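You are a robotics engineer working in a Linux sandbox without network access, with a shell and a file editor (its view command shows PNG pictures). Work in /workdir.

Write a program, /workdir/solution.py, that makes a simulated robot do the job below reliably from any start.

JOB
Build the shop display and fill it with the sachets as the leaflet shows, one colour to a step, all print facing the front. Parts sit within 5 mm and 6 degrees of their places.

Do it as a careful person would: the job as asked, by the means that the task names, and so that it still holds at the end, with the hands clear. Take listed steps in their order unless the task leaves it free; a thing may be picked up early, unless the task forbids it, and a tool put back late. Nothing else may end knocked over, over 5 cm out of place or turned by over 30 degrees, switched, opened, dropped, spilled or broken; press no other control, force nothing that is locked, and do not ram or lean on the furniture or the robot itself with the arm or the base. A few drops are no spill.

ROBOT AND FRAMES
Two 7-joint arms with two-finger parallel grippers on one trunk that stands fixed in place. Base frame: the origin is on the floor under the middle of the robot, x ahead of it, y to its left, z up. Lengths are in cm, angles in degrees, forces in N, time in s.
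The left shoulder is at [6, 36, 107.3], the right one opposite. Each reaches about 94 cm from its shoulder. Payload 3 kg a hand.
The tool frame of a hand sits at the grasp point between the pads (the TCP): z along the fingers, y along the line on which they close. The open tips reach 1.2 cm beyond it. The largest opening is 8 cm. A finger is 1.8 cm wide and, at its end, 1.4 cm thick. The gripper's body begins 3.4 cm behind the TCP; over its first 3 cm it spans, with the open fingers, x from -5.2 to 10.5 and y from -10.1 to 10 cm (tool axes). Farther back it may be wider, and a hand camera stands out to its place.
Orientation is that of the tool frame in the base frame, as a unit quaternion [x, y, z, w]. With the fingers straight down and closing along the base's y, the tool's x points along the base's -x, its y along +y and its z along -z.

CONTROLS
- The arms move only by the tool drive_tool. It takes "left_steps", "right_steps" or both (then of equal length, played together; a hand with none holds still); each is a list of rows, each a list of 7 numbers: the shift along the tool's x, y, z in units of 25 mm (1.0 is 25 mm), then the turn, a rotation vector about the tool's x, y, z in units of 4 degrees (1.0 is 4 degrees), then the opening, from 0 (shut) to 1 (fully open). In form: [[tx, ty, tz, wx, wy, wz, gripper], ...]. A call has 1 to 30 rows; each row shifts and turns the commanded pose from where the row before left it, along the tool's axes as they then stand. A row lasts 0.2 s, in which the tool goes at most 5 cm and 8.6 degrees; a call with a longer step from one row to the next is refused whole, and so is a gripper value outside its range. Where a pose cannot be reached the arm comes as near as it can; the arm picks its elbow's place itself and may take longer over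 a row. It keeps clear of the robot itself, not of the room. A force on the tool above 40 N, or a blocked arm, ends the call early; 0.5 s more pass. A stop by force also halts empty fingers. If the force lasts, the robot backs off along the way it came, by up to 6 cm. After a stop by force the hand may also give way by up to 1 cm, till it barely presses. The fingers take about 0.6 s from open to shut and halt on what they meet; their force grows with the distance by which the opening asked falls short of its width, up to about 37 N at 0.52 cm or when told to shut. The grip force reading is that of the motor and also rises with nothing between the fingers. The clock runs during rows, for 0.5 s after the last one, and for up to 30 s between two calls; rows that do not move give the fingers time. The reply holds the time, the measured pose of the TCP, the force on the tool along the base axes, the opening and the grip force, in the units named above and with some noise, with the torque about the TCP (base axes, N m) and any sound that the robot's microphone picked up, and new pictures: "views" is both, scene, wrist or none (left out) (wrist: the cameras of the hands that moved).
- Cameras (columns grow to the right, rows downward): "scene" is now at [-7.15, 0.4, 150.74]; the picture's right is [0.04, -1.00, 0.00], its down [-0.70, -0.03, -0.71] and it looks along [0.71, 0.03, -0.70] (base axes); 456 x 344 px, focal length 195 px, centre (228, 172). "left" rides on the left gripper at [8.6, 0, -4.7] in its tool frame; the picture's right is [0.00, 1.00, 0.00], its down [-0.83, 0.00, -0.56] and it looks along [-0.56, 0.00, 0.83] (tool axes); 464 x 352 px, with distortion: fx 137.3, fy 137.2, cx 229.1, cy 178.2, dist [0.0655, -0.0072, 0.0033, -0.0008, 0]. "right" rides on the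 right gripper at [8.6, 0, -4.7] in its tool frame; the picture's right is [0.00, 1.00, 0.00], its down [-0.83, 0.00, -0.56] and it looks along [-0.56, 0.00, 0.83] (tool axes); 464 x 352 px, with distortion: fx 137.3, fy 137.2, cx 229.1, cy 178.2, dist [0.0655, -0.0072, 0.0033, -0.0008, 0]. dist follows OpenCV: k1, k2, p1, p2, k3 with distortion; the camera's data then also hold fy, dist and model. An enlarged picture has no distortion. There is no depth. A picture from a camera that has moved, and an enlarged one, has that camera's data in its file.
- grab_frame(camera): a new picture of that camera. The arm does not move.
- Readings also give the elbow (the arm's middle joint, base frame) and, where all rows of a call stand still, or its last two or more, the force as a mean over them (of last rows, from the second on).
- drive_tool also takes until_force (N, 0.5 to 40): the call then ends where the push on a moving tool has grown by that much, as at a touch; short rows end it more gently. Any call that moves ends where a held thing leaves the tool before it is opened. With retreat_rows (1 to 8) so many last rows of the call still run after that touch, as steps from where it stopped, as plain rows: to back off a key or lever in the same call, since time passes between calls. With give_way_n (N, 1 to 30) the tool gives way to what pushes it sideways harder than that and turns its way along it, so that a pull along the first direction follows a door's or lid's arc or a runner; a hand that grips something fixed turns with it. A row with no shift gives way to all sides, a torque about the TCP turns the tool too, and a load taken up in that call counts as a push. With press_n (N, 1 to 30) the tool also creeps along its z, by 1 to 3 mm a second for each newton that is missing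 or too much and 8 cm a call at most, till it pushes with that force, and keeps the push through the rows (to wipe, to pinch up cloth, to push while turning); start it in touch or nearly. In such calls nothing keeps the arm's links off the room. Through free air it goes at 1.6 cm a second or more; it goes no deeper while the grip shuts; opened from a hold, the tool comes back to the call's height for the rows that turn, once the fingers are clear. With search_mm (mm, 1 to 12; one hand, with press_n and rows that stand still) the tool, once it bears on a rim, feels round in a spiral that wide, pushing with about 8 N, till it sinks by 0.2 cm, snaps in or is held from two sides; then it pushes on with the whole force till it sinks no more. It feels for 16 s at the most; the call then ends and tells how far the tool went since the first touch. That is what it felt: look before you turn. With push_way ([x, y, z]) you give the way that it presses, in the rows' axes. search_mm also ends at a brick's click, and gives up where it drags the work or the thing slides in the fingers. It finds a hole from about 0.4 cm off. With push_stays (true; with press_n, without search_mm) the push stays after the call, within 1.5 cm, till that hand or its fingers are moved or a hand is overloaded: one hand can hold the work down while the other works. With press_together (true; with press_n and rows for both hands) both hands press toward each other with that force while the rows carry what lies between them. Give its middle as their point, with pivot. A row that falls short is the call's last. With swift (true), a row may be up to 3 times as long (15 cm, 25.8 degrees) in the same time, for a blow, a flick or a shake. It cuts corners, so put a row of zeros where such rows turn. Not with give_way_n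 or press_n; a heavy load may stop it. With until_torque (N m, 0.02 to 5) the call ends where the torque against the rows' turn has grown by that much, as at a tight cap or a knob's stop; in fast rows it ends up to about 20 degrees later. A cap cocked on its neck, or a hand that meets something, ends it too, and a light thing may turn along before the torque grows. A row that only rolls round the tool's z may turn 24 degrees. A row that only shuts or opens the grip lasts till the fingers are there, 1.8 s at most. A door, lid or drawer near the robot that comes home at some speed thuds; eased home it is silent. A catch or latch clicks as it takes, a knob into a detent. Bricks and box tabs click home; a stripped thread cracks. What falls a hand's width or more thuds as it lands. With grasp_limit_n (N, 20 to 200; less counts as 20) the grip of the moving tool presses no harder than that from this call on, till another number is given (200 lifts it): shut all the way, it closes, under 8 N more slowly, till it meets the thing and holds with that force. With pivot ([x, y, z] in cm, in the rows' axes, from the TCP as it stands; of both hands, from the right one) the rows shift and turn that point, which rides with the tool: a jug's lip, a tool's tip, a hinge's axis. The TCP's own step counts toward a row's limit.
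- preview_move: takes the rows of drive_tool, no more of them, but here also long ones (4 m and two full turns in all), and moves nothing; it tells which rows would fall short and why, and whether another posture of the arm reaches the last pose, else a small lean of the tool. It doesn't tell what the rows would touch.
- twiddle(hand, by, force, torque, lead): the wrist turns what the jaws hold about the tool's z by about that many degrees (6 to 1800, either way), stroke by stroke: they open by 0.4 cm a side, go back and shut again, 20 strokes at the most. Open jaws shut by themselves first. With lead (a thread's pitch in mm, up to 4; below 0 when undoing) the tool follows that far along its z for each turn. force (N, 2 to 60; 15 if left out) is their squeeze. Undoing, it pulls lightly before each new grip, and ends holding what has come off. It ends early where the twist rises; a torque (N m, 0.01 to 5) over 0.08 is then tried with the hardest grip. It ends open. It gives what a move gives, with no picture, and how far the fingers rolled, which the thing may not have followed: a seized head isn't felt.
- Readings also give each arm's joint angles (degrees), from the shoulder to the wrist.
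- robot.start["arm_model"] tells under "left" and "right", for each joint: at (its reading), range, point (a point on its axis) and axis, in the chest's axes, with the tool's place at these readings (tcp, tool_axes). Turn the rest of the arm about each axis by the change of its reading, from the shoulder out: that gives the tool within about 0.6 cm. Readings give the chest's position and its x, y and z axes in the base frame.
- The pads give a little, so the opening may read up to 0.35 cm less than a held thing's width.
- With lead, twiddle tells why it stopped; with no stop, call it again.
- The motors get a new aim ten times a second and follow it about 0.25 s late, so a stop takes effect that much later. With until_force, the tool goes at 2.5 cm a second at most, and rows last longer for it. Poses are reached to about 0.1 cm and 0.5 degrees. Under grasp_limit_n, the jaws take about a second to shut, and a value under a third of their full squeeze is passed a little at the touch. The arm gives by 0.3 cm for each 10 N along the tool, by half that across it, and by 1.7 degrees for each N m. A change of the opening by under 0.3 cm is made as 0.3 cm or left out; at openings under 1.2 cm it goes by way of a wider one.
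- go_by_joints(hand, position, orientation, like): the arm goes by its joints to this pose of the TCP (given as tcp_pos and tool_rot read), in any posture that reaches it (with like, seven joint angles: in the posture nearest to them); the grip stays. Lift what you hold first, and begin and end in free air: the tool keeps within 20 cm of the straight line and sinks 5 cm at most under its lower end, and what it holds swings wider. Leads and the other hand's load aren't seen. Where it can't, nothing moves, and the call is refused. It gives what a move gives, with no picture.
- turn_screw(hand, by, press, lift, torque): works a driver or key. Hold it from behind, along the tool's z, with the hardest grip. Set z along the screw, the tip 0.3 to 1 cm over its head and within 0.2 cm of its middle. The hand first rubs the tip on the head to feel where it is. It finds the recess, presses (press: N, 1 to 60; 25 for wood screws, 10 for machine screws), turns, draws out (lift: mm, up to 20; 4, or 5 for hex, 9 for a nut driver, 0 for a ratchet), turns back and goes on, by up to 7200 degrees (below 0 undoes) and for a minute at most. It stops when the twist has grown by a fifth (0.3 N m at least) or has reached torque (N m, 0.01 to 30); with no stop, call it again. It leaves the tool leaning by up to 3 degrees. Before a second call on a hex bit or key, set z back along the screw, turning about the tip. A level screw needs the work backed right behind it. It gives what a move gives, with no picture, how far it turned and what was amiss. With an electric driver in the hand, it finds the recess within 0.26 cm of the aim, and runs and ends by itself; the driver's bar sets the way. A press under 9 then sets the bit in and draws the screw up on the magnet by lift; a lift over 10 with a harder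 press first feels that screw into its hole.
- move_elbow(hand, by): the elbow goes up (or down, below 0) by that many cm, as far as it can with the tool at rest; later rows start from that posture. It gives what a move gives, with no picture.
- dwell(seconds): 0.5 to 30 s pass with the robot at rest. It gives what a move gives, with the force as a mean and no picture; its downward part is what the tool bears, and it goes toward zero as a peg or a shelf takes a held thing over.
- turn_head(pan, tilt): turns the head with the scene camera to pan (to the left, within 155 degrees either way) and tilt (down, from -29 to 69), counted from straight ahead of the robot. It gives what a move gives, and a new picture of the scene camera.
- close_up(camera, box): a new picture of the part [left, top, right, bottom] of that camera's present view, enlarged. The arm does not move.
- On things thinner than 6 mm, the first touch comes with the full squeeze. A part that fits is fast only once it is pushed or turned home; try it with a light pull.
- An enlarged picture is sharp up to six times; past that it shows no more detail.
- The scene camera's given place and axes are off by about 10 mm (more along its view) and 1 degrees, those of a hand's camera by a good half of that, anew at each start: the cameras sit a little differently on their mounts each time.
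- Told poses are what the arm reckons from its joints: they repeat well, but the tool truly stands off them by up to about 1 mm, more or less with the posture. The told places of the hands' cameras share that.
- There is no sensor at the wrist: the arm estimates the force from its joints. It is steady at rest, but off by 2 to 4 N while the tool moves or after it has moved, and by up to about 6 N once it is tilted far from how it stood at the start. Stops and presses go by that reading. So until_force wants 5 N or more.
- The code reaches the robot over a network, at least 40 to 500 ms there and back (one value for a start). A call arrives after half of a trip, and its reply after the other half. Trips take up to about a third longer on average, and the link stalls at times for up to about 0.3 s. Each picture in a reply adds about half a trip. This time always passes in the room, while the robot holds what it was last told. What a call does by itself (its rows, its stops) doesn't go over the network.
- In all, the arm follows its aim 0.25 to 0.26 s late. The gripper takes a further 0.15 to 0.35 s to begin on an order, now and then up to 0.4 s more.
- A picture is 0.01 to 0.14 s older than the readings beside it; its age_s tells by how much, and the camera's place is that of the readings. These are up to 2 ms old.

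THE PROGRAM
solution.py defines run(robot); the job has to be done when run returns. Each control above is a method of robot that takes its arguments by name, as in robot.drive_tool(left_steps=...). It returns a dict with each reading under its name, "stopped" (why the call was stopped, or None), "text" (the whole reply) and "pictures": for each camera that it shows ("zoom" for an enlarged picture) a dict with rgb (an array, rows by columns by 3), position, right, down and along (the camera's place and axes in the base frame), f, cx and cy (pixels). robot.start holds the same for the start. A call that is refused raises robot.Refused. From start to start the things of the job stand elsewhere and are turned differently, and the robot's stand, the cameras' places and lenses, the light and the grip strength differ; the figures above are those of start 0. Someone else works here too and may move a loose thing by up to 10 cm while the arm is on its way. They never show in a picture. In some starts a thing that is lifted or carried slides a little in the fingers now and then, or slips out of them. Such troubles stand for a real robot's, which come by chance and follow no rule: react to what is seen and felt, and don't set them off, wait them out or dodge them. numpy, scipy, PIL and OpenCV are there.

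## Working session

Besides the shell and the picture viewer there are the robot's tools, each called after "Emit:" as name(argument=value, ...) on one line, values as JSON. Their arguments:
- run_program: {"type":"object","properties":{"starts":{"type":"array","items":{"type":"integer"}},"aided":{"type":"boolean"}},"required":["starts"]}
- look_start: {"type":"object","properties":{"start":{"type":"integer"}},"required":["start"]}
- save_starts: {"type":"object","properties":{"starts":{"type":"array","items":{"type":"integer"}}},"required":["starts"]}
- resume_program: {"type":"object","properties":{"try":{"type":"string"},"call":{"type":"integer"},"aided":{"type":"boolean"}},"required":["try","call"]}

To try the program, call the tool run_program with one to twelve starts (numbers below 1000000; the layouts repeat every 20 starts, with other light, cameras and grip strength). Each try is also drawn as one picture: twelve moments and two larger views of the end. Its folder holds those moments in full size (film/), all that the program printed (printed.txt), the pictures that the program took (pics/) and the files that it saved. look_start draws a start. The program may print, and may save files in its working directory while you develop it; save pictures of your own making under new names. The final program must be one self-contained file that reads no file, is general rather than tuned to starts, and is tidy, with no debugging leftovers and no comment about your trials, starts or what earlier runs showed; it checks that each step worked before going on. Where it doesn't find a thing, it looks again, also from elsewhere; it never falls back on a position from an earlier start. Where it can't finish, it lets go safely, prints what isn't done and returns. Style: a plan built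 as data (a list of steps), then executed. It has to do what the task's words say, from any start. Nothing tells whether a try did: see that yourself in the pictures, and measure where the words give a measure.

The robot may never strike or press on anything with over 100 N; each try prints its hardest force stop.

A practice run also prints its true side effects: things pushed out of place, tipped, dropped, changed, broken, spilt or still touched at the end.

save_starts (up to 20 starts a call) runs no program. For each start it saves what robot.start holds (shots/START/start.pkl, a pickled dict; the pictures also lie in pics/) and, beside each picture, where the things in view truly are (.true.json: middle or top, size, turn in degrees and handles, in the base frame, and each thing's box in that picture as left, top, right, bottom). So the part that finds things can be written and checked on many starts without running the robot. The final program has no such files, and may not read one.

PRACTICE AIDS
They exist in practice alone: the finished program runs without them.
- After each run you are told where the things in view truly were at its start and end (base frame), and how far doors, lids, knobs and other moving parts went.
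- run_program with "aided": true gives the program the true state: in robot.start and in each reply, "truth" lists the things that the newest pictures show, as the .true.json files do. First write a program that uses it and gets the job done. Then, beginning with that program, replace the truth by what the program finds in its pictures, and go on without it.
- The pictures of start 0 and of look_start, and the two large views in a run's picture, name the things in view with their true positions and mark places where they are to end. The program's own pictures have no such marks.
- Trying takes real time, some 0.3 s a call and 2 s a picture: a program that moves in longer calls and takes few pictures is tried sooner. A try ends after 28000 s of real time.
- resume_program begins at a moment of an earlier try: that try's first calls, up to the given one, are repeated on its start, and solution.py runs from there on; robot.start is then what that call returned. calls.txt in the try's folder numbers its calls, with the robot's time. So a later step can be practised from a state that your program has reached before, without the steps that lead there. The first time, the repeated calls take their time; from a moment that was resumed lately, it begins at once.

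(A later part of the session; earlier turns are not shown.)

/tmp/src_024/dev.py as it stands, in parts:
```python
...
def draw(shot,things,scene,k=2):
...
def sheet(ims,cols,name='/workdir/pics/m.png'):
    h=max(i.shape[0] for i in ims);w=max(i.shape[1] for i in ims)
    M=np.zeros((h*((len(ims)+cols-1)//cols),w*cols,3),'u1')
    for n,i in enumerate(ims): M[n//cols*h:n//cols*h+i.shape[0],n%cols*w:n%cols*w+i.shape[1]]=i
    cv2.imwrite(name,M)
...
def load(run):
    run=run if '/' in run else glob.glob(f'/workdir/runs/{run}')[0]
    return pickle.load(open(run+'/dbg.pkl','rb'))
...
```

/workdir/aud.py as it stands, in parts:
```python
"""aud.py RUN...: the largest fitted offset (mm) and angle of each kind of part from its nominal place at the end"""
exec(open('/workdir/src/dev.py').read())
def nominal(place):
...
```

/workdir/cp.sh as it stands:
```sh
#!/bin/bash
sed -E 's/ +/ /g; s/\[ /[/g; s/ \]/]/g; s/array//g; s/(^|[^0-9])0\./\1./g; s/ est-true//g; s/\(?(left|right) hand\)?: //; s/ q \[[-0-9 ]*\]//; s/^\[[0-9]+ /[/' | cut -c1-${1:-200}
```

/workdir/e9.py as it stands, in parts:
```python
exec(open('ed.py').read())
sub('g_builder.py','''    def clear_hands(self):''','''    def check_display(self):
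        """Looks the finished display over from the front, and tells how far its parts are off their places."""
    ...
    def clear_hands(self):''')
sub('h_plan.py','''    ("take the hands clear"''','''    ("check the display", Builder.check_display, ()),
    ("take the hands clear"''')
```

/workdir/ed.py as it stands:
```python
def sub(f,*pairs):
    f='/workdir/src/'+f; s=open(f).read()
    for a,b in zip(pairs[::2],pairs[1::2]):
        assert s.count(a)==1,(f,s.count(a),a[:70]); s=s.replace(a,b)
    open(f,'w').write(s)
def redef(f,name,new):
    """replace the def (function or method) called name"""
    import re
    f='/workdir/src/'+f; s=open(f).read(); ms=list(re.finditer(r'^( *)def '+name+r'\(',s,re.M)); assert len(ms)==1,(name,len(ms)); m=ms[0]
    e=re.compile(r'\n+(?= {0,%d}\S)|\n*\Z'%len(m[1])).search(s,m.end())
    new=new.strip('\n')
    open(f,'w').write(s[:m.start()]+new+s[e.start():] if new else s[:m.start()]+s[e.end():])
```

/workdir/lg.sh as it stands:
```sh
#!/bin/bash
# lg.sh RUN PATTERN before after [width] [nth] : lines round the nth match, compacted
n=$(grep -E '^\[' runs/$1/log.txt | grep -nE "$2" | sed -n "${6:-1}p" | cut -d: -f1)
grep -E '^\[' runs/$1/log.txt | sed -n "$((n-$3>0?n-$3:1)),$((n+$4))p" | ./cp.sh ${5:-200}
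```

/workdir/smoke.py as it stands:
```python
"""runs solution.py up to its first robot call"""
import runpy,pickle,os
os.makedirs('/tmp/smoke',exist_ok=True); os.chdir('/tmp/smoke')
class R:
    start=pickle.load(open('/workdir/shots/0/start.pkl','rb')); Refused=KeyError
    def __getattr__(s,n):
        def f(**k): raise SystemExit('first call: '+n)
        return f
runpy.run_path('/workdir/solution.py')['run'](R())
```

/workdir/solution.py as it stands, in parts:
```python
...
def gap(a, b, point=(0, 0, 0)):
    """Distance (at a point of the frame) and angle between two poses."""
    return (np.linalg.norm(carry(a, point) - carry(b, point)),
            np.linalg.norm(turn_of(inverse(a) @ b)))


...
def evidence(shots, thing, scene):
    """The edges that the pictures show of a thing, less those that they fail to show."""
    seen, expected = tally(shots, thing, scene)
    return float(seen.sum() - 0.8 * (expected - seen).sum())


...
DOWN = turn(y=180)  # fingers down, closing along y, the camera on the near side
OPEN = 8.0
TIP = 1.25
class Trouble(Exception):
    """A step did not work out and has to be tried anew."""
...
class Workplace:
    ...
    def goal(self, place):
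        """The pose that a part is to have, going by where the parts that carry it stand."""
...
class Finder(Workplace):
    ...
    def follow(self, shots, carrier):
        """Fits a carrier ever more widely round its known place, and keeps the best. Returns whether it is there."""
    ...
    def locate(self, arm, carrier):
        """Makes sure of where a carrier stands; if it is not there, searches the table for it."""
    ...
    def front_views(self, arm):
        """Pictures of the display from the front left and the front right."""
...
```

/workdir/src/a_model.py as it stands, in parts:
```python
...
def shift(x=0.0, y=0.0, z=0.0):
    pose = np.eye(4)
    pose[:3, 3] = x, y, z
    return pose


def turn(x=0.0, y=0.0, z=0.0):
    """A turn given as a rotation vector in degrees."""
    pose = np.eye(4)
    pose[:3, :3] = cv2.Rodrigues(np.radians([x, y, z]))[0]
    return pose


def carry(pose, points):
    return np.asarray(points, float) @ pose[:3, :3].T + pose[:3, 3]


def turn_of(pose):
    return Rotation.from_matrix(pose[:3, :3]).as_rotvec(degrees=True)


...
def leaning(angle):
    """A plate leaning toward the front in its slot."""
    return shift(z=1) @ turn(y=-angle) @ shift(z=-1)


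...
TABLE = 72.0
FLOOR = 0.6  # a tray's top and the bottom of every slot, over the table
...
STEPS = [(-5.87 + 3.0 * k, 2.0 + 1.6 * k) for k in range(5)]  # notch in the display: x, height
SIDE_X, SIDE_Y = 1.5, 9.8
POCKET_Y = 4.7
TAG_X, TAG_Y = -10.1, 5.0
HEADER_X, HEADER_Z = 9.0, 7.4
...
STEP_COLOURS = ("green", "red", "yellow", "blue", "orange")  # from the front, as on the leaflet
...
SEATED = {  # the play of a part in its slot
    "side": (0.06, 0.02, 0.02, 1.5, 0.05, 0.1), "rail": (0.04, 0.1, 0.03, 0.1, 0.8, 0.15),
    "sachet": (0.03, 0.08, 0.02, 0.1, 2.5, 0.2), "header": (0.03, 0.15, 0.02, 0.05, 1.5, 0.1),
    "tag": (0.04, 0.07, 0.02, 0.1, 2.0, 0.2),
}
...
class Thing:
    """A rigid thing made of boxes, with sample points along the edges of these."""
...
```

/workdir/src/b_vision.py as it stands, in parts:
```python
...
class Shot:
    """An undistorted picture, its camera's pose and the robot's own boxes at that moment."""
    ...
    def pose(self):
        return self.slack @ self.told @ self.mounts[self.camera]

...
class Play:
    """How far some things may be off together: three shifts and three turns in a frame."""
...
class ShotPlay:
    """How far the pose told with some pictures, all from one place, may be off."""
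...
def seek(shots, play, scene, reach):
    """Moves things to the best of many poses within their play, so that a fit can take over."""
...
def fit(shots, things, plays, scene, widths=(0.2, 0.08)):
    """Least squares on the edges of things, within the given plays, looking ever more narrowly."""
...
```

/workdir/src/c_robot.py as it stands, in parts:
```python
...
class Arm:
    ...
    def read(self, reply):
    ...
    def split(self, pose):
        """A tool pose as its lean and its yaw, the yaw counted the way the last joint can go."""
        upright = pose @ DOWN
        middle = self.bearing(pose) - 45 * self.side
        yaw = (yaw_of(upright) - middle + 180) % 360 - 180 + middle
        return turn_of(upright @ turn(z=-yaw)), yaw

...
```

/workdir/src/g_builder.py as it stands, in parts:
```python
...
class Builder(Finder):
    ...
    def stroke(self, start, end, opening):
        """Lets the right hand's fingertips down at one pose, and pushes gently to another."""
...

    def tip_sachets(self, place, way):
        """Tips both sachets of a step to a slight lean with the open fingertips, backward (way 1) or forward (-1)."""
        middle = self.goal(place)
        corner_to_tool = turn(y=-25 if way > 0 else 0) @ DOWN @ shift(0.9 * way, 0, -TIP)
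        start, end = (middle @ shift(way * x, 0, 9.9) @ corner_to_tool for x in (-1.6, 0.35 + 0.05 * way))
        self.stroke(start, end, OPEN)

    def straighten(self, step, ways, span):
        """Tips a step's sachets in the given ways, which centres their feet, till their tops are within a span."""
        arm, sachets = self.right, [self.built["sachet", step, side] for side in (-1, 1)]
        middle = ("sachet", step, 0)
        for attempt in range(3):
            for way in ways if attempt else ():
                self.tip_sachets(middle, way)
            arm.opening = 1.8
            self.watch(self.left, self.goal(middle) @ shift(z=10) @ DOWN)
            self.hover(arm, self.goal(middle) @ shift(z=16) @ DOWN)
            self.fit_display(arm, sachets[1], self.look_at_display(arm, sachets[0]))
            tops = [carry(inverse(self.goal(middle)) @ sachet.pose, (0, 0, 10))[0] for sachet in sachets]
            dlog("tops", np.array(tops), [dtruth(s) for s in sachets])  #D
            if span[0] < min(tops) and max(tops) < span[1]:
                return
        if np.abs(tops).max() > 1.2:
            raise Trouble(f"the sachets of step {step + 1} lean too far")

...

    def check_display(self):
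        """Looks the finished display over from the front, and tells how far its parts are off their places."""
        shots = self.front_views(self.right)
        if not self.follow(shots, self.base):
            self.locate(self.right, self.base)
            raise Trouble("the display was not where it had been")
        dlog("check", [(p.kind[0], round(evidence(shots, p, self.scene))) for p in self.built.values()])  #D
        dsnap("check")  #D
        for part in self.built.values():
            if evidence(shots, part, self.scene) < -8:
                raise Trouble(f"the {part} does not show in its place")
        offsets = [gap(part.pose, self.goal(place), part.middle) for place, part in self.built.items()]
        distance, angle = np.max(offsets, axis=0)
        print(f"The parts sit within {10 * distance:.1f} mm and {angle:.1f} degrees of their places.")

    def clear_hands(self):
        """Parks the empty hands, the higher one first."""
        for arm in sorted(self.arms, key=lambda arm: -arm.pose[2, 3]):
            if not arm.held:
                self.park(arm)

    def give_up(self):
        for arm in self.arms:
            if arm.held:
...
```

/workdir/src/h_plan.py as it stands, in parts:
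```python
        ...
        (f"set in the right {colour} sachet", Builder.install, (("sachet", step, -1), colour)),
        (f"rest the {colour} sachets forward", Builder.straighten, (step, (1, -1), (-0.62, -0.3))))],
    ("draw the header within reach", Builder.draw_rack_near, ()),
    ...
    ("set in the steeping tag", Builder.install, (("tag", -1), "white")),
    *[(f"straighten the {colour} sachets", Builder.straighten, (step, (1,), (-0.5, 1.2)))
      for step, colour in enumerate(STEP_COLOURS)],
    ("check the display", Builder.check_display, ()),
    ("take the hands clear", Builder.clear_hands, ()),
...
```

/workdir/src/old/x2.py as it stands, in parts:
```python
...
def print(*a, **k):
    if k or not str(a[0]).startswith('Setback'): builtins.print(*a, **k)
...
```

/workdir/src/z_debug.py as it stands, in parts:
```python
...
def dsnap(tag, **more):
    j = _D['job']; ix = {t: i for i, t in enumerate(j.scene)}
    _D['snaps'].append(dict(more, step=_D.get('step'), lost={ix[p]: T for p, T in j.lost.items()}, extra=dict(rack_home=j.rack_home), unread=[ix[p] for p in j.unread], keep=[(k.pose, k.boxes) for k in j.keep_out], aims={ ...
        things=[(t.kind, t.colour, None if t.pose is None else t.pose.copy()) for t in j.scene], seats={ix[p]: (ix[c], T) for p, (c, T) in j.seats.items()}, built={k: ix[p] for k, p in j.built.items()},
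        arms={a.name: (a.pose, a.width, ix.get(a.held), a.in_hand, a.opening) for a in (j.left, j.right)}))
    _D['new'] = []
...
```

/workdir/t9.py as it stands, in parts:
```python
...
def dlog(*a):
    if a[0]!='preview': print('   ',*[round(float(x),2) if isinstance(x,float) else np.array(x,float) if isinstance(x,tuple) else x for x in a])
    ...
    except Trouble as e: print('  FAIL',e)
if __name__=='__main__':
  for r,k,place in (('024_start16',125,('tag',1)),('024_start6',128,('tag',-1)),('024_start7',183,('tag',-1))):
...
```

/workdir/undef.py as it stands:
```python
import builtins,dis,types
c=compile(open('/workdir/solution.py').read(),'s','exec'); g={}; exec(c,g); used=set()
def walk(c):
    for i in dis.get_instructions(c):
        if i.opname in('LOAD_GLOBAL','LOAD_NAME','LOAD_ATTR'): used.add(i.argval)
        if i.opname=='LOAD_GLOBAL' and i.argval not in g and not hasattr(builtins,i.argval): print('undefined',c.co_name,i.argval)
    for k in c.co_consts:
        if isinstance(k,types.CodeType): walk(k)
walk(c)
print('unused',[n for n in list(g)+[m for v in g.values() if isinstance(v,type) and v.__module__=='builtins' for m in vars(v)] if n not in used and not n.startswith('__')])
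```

View /workdir/runs/027_start102/film.png

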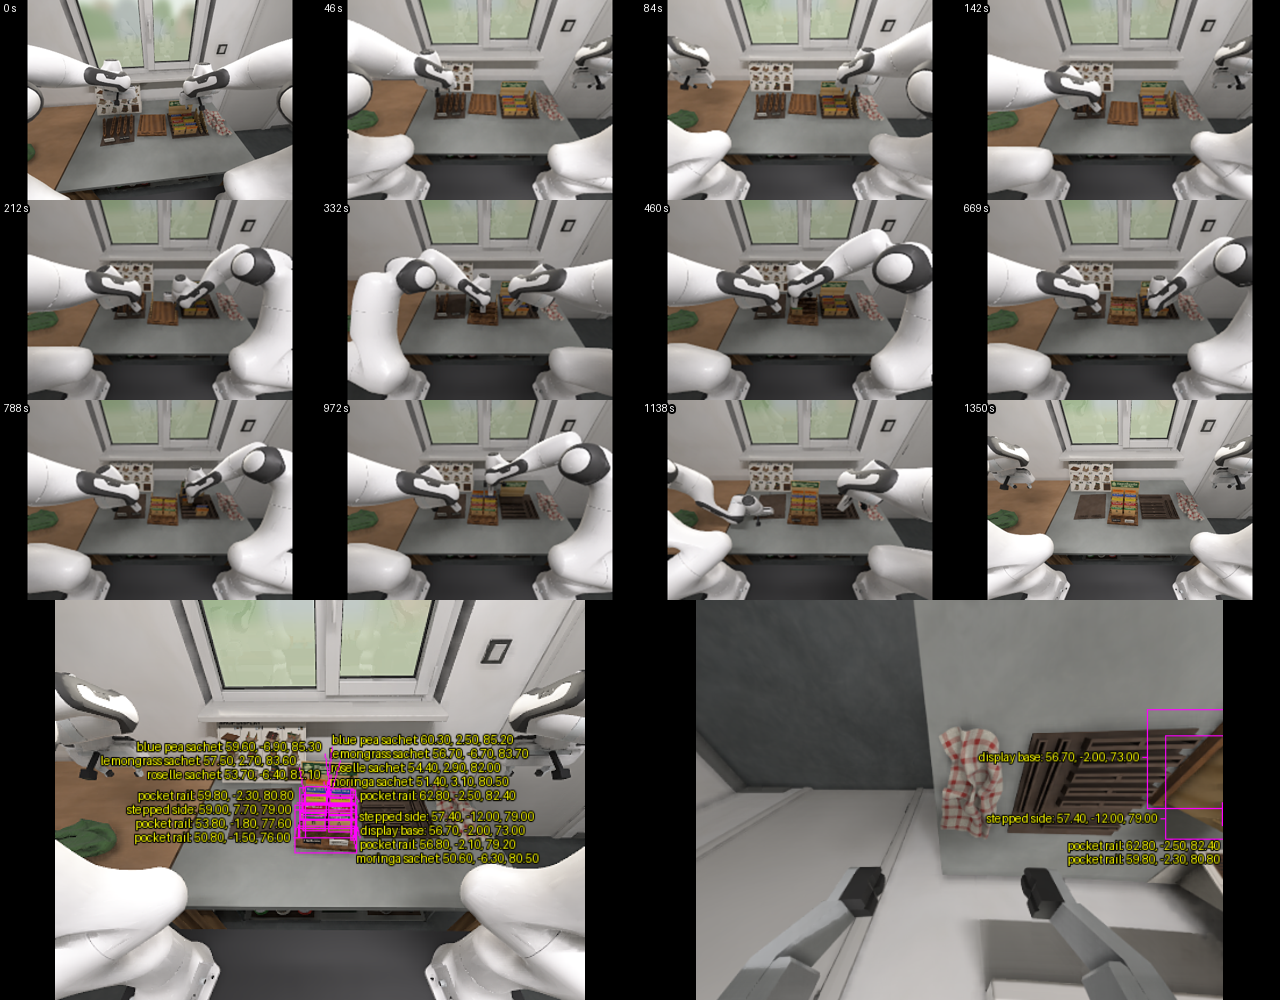

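```bash
cd /workdir; cat > endfit.py <<'E'
"""offline fit of the finished display to a run's last pictures"""
exec(open('/workdir/src/dev.py').read())
import json
def nominal(place):
    kind,*w=place
    if kind=='side': return shift(SIDE_X,w[0]*SIDE_Y,FLOOR)
    if kind=='tag': return shift(TAG_X,w[0]*TAG_Y,FLOOR)
    if kind=='header': return shift(HEADER_X,0,FLOOR+HEADER_Z)
    x,z=STEPS[w[0]]
    return shift(x,0,FLOOR+z) if kind=='rail' else shift(x,w[1]*POCKET_Y,2*FLOOR+z)
PL=[(('side',s),None) for s in (1,-1)]+[(('rail',k),None) for k in range(5)]+[(('sachet',k,s),c) for k,c in enumerate(STEP_COLOURS) for s in (1,-1)]+[(('header',),None),(('tag',1),'black'),(('tag',-1),'white')]
def last(run,n):
    fs=sorted(glob.glob(f'/workdir/runs/{run}/pics/*_zoom.json'),key=lambda f:int(f.split('/')[-1].split('_')[0]))[-n:]
    return [Shot(dict(json.load(open(f)),rgb=cv2.imread(f[:-4]+'png')[...,::-1].copy()),'c',{'c':np.eye(4)},[]) for f in fs]
def endfit(run,x,y,yaw,n=4):
    shots=last(run,n); base=Thing('base',shift(x,y,TABLE)@turn(z=yaw+90)); parts=[Thing(p[0],base.pose@nominal(p)@(leaning(-2.5) if p[0]=='sachet' else np.eye(4)),c) for p,c in PL]; sc=[base]+parts
    for s in shots:
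        keep=[t.pose for t in sc]; seek([s],Play(sc,(.6,.6,.6,.5,.5,.5)),sc,2.5); s.slack=keep[0]@inverse(base.pose)
        for t,p in zip(sc,keep): t.pose=p
        fit([s],sc[:16],[ShotPlay([s],[.7]*3+[1]*3)],sc,(.6,.3,.15,.08))
    fit(shots,sc,[ShotPlay([s],[.3]*3+[.5]*3) for s in shots]+[Play([p],1.5*np.array(SEATED[p.kind])) for p in parts],sc,(.5,.3,.15,.08,.05))
    return shots,sc
def report(sc):
    for (p,c),t in zip(PL,sc[1:]):
        if p[0] in('sachet','header','tag'):
            T=inverse(sc[0].pose@nominal(p))@t.pose; e=10*(carry(T,t.middle)-t.middle); print(f"{(c or 'head')[:3]} {e[0]:.1f},{e[1]:.1f}/{turn_of(T)[1]:.1f}",end=' | ')
    print()
if __name__=='__main__':
    ims=[]
    for a in sys.argv[1:]:
        r,*v=a.split(','); shots,sc=endfit(r,*map(float,v)); print(r); report(sc); ims+=[draw(s,sc[16:19],sc,1) for s in shots]
    sheet(ims[:8],4)
E
OMP_NUM_THREADS=1 python3 endfit.py 027_start102,56.7,-2,-94.7 027_start108,55.1,3.1,-89.4 027_start107,66.2,-7.6,-92.4 027_start111,57.3,7.6,-90.9
```

```text
027_start102
gre 1.5,-0.0/2.0 | gre 1.6,-1.0/2.1 | red 2.1,0.6/2.7 | red 2.2,-0.2/2.8 | yel 2.7,0.5/3.4 | yel 2.7,-0.6/3.4 | blu 1.9,0.5/2.5 | blu 1.9,-0.3/2.5 | ora 2.4,0.2/3.1 | ora 2.2,0.4/2.9 | hea 0.6,-2.3/0.4 | bla 0.0,0.4/-0.2 | whi 0.4,-0.6/1.1 | 
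027_start108
gre 1.9,0.6/2.4 | gre 1.9,-0.3/2.5 | red 2.0,1.2/2.6 | red 2.2,-1.2/2.7 | yel 2.3,-2.0/2.9 | yel 2.5,-0.4/3.2 | blu 1.8,-0.2/2.4 | blu 1.9,-0.9/2.6 | ora 1.6,-1.1/2.1 | ora 0.4,-0.8/1.0 | hea 0.4,-0.1/0.3 | bla 0.1,0.5/-0.0 | whi 0.4,0.5/0.9 | 
027_start107
gre 2.1,-0.8/2.7 | gre 2.2,0.4/2.7 | red 2.8,-0.8/3.4 | red 2.8,-0.4/3.4 | yel 2.5,-0.3/3.1 | yel 2.4,-1.5/3.1 | blu 2.1,-0.3/2.7 | blu 2.4,0.1/3.0 | ora 2.2,0.0/2.8 | ora 2.1,-1.7/2.8 | hea 0.5,1.2/0.3 | bla 0.1,0.5/0.1 | whi 0.3,0.5/0.6 | 
027_start111
gre 2.7,1.0/3.4 | gre 2.9,0.7/3.5 | red 2.6,0.4/3.2 | red 2.5,0.1/3.1 | yel 3.3,0.2/4.0 | yel 3.2,-0.2/3.9 | blu 2.5,-0.1/3.2 | blu 2.4,-0.1/3.2 | ora 2.4,0.2/3.1 | ora 2.5,0.1/3.2 | hea 0.5,1.7/0.3 | bla -0.4,-0.3/-0.9 | whi 0.1,-0.4/-0.1 | 
```

View /workdir/pics/m.png

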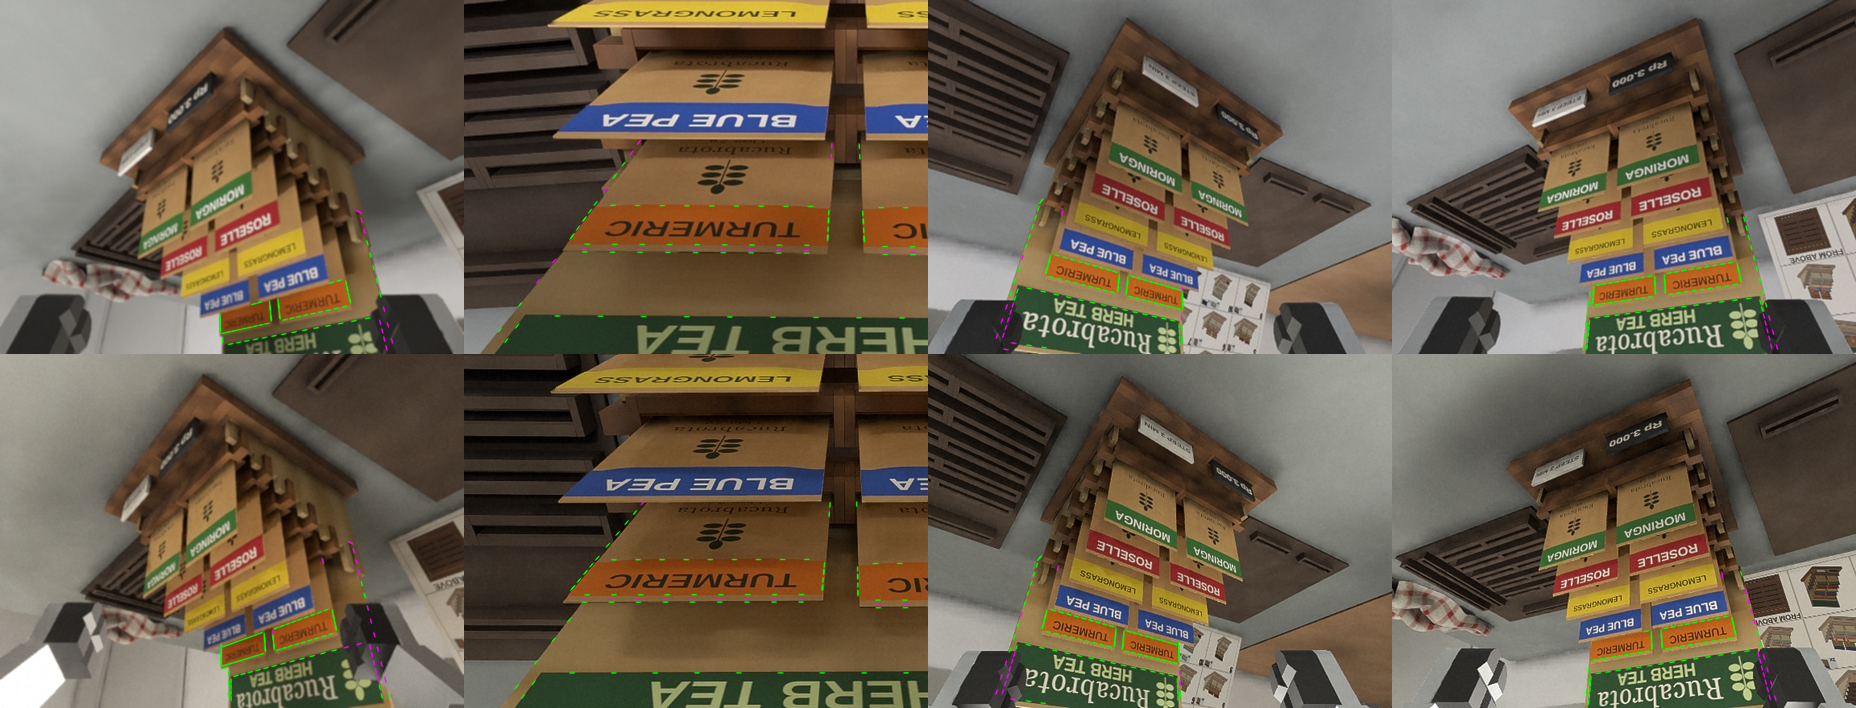

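```bash
cd /workdir; cat > t15.py <<'E'
__name__='x'; exec(open('endfit.py').read())
np.set_printoptions(precision=0)
for r in sys.argv[1:]:
    D=load(r); s=D['snaps'][-1]; B=s['things'][0][2]; print(r,end=': ')
    for place,i in s['built'].items():
        k,c,P=s['things'][i]; t=Thing(k,P,c); T=inverse(B@nominal(place))@P; print(k[:2],','.join(f'{v:.0f}' for v in 10*(carry(T,t.middle)-t.middle)).replace('-0','0'),end=' ')
    print()
E
OMP_NUM_THREADS=1 python3 t15.py 022_start42 022_start61 021_start63 020_start37 020_start56;  ./lg.sh 024_start6 'STOP.*40|STOP.*limit|STOP.*above' 3 2 260; grep -h -A14 'STEP 6 ' runs/02[56]*/log.txt | grep -E 'mv l .*7[34]\.[0-9]+ *\] err' | ./cp.sh 170 | head -16
```

```text
022_start42: si 0,1,0 si -1,-1,1 ra 0,-1,0 ra 0,-2,0 ra 1,-2,0 ra 1,-2,0 ra 1,-2,0 sa -2,-2,1 sa -2,-2,1 sa 3,-2,1 sa 3,-3,1 sa 4,-2,1 sa 5,-2,1 sa 4,-1,1 sa 6,-3,1 sa -1,-1,0 sa 1,-2,1 he 1,-2,0 ta 0,-1,0 ta 0,-1,0 
022_start61: si 0,1,0 si 2,0,1 ra 0,-1,0 ra 0,-1,0 ra 1,-1,0 ra 1,-1,0 ra 0,0,0 sa -3,-2,0 sa -3,-3,1 sa 3,-1,1 sa 2,-1,1 sa 3,-2,1 sa 1,0,1 sa -2,0,0 sa -1,-1,0 sa 2,1,1 sa 3,-1,1 he 1,0,0 ta 0,1,0 ta 0,0,0 
021_start63: si 1,1,0 si 1,-1,1 ra -1,-1,0 ra 1,-1,0 ra 1,-1,0 ra 1,-1,0 ra 1,1,0 sa 2,0,1 sa -1,-2,1 sa 4,0,0 sa 2,-2,1 sa 5,-2,1 sa 1,-3,1 sa 4,-1,1 sa 2,-1,1 sa 4,1,1 sa 2,4,1 he 2,0,0 ta 1,0,0 ta 0,0,0 
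020_start37: si 1,1,0 si 1,0,0 ra 1,0,0 ra 1,-1,0 ra 1,-1,0 ra 0,-1,0 ra 1,-1,0 sa -2,-1,1 sa 4,1,1 sa 5,0,0 sa 4,0,1 sa 6,-1,0 sa 4,0,1 sa 6,-2,0 sa -1,-1,0 sa -3,-1,0 sa 1,-1,0 he 1,0,0 ta 0,0,0 ta 1,0,0 
020_start56: si 1,1,0 si 1,-2,0 ra 1,-1,0 ra 1,-2,0 ra 1,-2,0 ra 0,-2,0 ra 1,0,0 sa 6,0,0 sa -1,-2,1 sa -3,-1,0 sa 5,-2,1 sa -2,-2,0 sa 0,-2,1 sa 0,-1,1 sa 3,-1,1 sa 5,0,0 sa -1,0,0 he 1,1,0 ta 0,0,0 ta 0,-1,0 
[c66 s15] mv l [64.6 11.83 78.63] err [-.05 -.03 .01] .2 F [.4 -.1 2.2] w 8.01
[c67 s15] follow base [.99] [.05 -.03 . . . -.11] <base [-.01 -.01 .] yaw -89.0 tilt 0>
[c68 s15] mv l [65.65 11.83 74.73] err [-. -.11 .6] .2 F [-.2 1.3 .] w 8.01 STOP row 15 touch
[c69 s15] mv l [49.13 11.68 75.33] err [16.4 .15 -.1] .4 F [.2 1.1 -.1] w 8.01 STOP row 8 the force on the tool passed its limit at 40 N (the readings are from after the stop) EXTRA {'stops so far': '1, the hardest at 40 N'}
[c70 s15] mv l [65.03 11.83 78.23] err [-.03 . -.02] .0 F [-.7 .7 -1.8] w 8.01 EXTRA {'stops so far': '1, the hardest at 40 N'}
[c71 s15] preview {'every row is in reach': ''}
[c67 s15] mv l [60.99 2.54 74.73] err [-.05 -.08 .48] .1 F [-.5 .5 1.3] w 8.01 STOP row 14 touch
[c70 s15] mv l [70.29 -1.15 74.73] err [-.01 -.06 .47] .4 F [-.8 -1.8 1.1] w 8.01 STOP row 14 touch
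[c67 s15] mv l [62.94 3.22 74.73] err [-.07 -.08 .52] .1 F [.1 -2.5 2.7] w 8.01 STOP row 15 touch
[c67 s15] mv l [60.99 2.53 74.73] err [-.05 -.03 .48] .3 F [-1.2 1. 2.2] w 8.01 STOP row 14 touch
[c70 s15] mv l [70.28 -1.18 74.73] err [.04 .04 .53] .3 F [-.8 -2. 1.5] w 7.98 STOP row 14 touch
[c67 s15] mv l [55.36 8. 74.73] err [.07 .04 .54] .3 F [-.7 .9 .4] w 7.99 STOP row 14 touch
```

```bash
cd /workdir; for r in 111 108; do sed -n 64,84p runs/027_start$r/calls.txt | awk '{printf "%s:%s:%s ",$1,$2,substr($4,1,5)} END{print ""}'; done; grep -h -A16 'STEP 6 ' runs/02[0-6]*/log.txt | grep -A1 -E 'mv l .*74\.73 *\] err.*touch' | grep -v -E 'touch|^--' | ./cp.sh 90 | sed 's/.*mv l \[[^ ]* [^ ]* /z /' | tr '\n' '|'; echo; cat > t16.py <<'E'
__name__='x'; exec(open('endfit.py').read())
for a in '027_start102,56.7,-2,-94.7 027_start108,55.1,3.1,-89.4 027_start107,66.2,-7.6,-92.4 027_start111,57.3,7.6,-90.9'.split():
    r,*v=a.split(','); shots,sc=endfit(r,*map(float,v),n=2); report(sc)
E
OMP_NUM_THREADS=1 python3 t16.py
```

```text
64:90.2:previ 65:93.3:drive 66:93.5:close 67:97.5:drive 68:99.8:drive 69:101.1:drive 70:101.3:previ 71:104.4:drive 72:104.6:close 73:104.9:previ 74:108.0:drive 75:108.2:close 76:112.2:drive 77:118.9:drive 78:122.4:drive 79:123.7:drive 80:124.8:drive 81:125.0:previ 82:128.3:drive 83:128.5:close 84:128.8:previ 
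64:81.0:previ 65:87.3:drive 66:87.4:close 67:87.6:previ 68:90.6:drive 69:90.7:close 70:90.9:previ 71:93.8:drive 72:93.9:close 73:94.1:previ 74:97.3:drive 75:97.5:close 76:97.7:close 77:98.0:previ 78:101.0:drive 79:101.2:close 80:102.8:previ 81:104.8:drive 82:104.9:close 83:105.1:previ 84:107.7:drive 
z 75.26] err [.49 .16 -.09] .6 F [9.8 1. 11.2] w 8.0|z 75.15] err [.14 -. .] .3 F [3.7 -1.9 8.] w 7.96|z 75.29] err [.06 -.02 -.08] .4 F [.8 -.1 7.1] w 7.96|z 75.21] err [.35 -.1 -.02] .6 F [8.3 .4 8.2] w 7.99|z 75.23] err [.43 -.1 -.06] .7 F [13.1 -2.4 11.1] w 8.01|z 75.2] err [.17 .13 -.05] .5 F [3.7 4.7 13.4] w 7.99|z 75.26] err [.18 -.07 -.08] .5 F [4.6 .9 8.8] w 7.98|z 75.2] err [.14 .02 -.01] .3 F [.6 2.1 10.6] w 7.98|z 75.18] err [.25 -.04 -.03] .5 F [3.2 -2.7 10.3] w 8.0|z 75.26] err [.05 -.1 -.06] .3 F [3. 1.1 9.9] w 7.99|z 75.27] err [.07 -.11 -.06] .4 F [5.1 -.2 9.4] w 7.98|z 75.18] err [.25 .18 .] .4 F [4.3 -2.4 6.8] w 7.98|z 75.23] err [.38 -.02 -.1] .6 F [11. .1 9.] w 7.98|z 75.28] err [.31 -.01 -.08] .5 F [9. -1.1 7.4] w 7.99|z 75.33] err [16.4 .15 -.1] .4 F [.2 1.1 -.1] w 8.01 STOP row 8 |z 75.24] err [-.04 . -.04] .4 F [3.1 .5 12.5] w 8.0|z 75.21] err [.71 .25 -.04] .8 F [11.2 -2.6 10.2] w 7.98|z 75.2] err [.15 .12 -.03] .7 F [4.5 -1.8 9.8] w 7.98|z 75.25] err [.43 .01 -.05] .6 F [9.2 -4. 9.] w 7.98|z 75.25] err [.24 -.19 -.05] .6 F [2.1 1.1 11.7] w 7.99|z 75.21] err [.28 -.13 -.04] .4 F [3.1 -.6 12.] w 7.98|z 75.26] err [.19 .01 -.1] .5 F [3.4 -2. 10.3] w 8.01|z 75.27] err [.41 -.13 -.08] .6 F [7.3 . 12.] w 7.99|
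gre 1.5,0.1/2.1 | gre 1.7,-0.9/2.3 | red 2.2,0.7/2.8 | red 2.4,-0.0/3.0 | yel 2.8,0.5/3.5 | yel 2.7,-0.4/3.4 | blu 2.0,0.6/2.6 | blu 1.9,-0.3/2.5 | ora 2.5,0.2/3.2 | ora 2.4,0.5/3.1 | hea 0.6,-2.4/0.4 | bla 0.1,0.4/-0.0 | whi 0.5,-0.6/1.1 | 
gre 1.8,0.7/2.4 | gre 1.9,-0.2/2.6 | red 2.0,1.3/2.6 | red 2.3,-1.0/2.9 | yel 2.4,-2.0/3.0 | yel 2.5,-0.3/3.2 | blu 1.9,-0.2/2.5 | blu 2.1,-1.0/2.7 | ora 1.8,-0.8/2.5 | ora 0.8,-0.6/1.3 | hea 0.4,-0.7/0.2 | bla 0.1,0.4/0.0 | whi 0.3,0.4/0.6 | 
gre 2.2,-0.7/2.9 | gre 2.4,0.5/3.0 | red 3.0,-0.6/3.6 | red 3.2,-0.2/3.8 | yel 2.7,0.0/3.4 | yel 2.8,-1.4/3.5 | blu 2.3,-0.1/3.0 | blu 2.7,0.1/3.4 | ora 2.6,0.3/3.3 | ora 2.8,-1.4/3.5 | hea 0.7,0.9/0.4 | bla 0.1,0.4/0.1 | whi 0.3,0.5/0.8 | 
gre 2.9,1.0/3.5 | gre 3.0,0.7/3.7 | red 2.8,0.5/3.5 | red 2.7,0.2/3.4 | yel 3.6,-0.1/4.4 | yel 3.1,-0.5/3.8 | blu 2.8,0.0/3.5 | blu 2.6,-0.1/3.3 | ora 2.9,0.2/3.6 | ora 2.7,-0.0/3.4 | hea 0.8,1.2/0.5 | bla -0.3,-0.3/-0.7 | whi 0.1,-0.5/0.1 | 
```

```bash
cd /workdir; cp solution.py /tmp/solution_027.py; rm -rf /tmp/src_027; cp -r src /tmp/src_027; cat > e10.py <<'E'
exec(open('ed.py').read())
redef('g_builder.py','check_display','''
    def check_display(self):
        """Fits the finished display afresh, and tells how far its parts are off their places."""
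        shots, group = self.front_views(self.right), self.group(self.base)
        if not self.follow(shots, self.base):
            self.locate(self.right, self.base)
            raise Trouble("the display was not where it had been")
        places = {}
        for place, part in self.built.items():
            lean = -turn_of(inverse(self.base.pose) @ part.pose)[1] if part.kind == "sachet" else 0
            places[part] = self.goal(place)
            part.pose = places[part] @ leaning(np.clip(lean, -2.5, 2.5))
        plays = [ShotPlay([shot], [0.3] * 3 + [0.5] * 3) for shot in shots]
        plays += [Play([part], 1.5 * np.array(SEATED[part.kind])) for part in places]
        fit(shots, group, plays, self.scene, (0.5, 0.3, 0.15, 0.08, 0.05))
        dlog("check", [(p.kind[0], round(evidence(shots, p, self.scene))) for p in self.built.values()])  #D
        dsnap("check")  #D
        for part in places:
            if evidence(shots, part, self.scene) < -8:
                raise Trouble(f"the {part} does not show in its place")
        distance, angle = np.max([gap(part.pose, place, part.middle) for part, place in places.items()], axis=0)
        print(f"The parts sit within {10 * distance:.1f} mm and {angle:.1f} degrees of their places.")
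''')
redef('g_builder.py','tip_sachets','''
    def tip_sachets(self, place, push):
        """Tips both sachets of a step with the open fingertips, so far past the middle: backward, or below 0 forward."""
        middle, way = self.goal(place), np.sign(push)
        corner_to_tool = turn(y=-25 if way > 0 else 0) @ DOWN @ shift(0.9 * way, 0, -TIP)
        self.stroke(*(middle @ shift(x, 0, 9.9) @ corner_to_tool for x in (-1.6 * way, push)), OPEN)
'''.replace(' with the open fingertips, so far past the middle: backward, or below 0 forward',' with the open fingertips, so far behind the middle or (below 0) before it'))
sub('g_builder.py','def straighten(self, step, ways, span):','def straighten(self, step, pushes, span):',
"Tips a step's sachets in the given ways, which centres their feet, till","Tips a step's sachets by the given pushes, which centre their feet, till",
'''            for way in ways if attempt else ():
                self.tip_sachets(middle, way)
''','''            for push in pushes if attempt else ():
                self.tip_sachets(middle, np.sign(push) * max(abs(push), 0.18 * attempt))
''')
sub('h_plan.py','(step, (1, -1),','(step, (0.4, -0.3),','(step, (1,),','(step, (0.25,),')
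E
python3 e10.py; awk 'length>120 && !/#D$/ {print FILENAME":"FNR}' src/[a-y]_*.py; python3 build.py dev; python3 smoke.py 2>&1 | tail -2; python3 undef.py
```

```text
2078 lines
SystemExit: first call: preview_move

unused []
```

```bash
cd /workdir && ls && ls src && wc -l src/*.py solution.py && python3 smoke.py && python3 undef.py
```

```text
aud.py
build.py
cp.sh
crop.py
e1.py
e10.py
e2.py
e3.py
e4.py
e5.py
e6.py
e7.py
e8.py
e9.py
ed.py
endfit.py
ends.py
fin.py
lean.py
lg.sh
mont.py
pics
runs
shots
show.py
smoke.py
solution.py
src
start0
summ.py
t1.py
t10.py
t11.py
t12.py
t13.py
t14.py
t15.py
t16.py
t2.py
t3.py
t4.py
t5.py
t6.py
t7.py
t8.py
t9.py
tfind.py
tin.py
tru.py
undef.py
a_model.py
b_vision.py
b_where.py
c_robot.py
d_grips.py
dev.py
e_bench.py
f_finder.py
g_builder.py
h_plan.py
he0.pkl
he1.pkl
old
z_debug.py
   215 src/a_model.py
   297 src/b_vision.py
    97 src/b_where.py
   234 src/c_robot.py
   103 src/d_grips.py
    73 src/dev.py
   138 src/e_bench.py
   283 src/f_finder.py
   602 src/g_builder.py
    42 src/h_plan.py
    67 src/z_debug.py
  2078 solution.py
  4229 total
)
                ^^^^^^^^^^^^^^^^^^^^^^^^^^^^^^^^^^
SystemExit: first call: preview_move

unused []
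```

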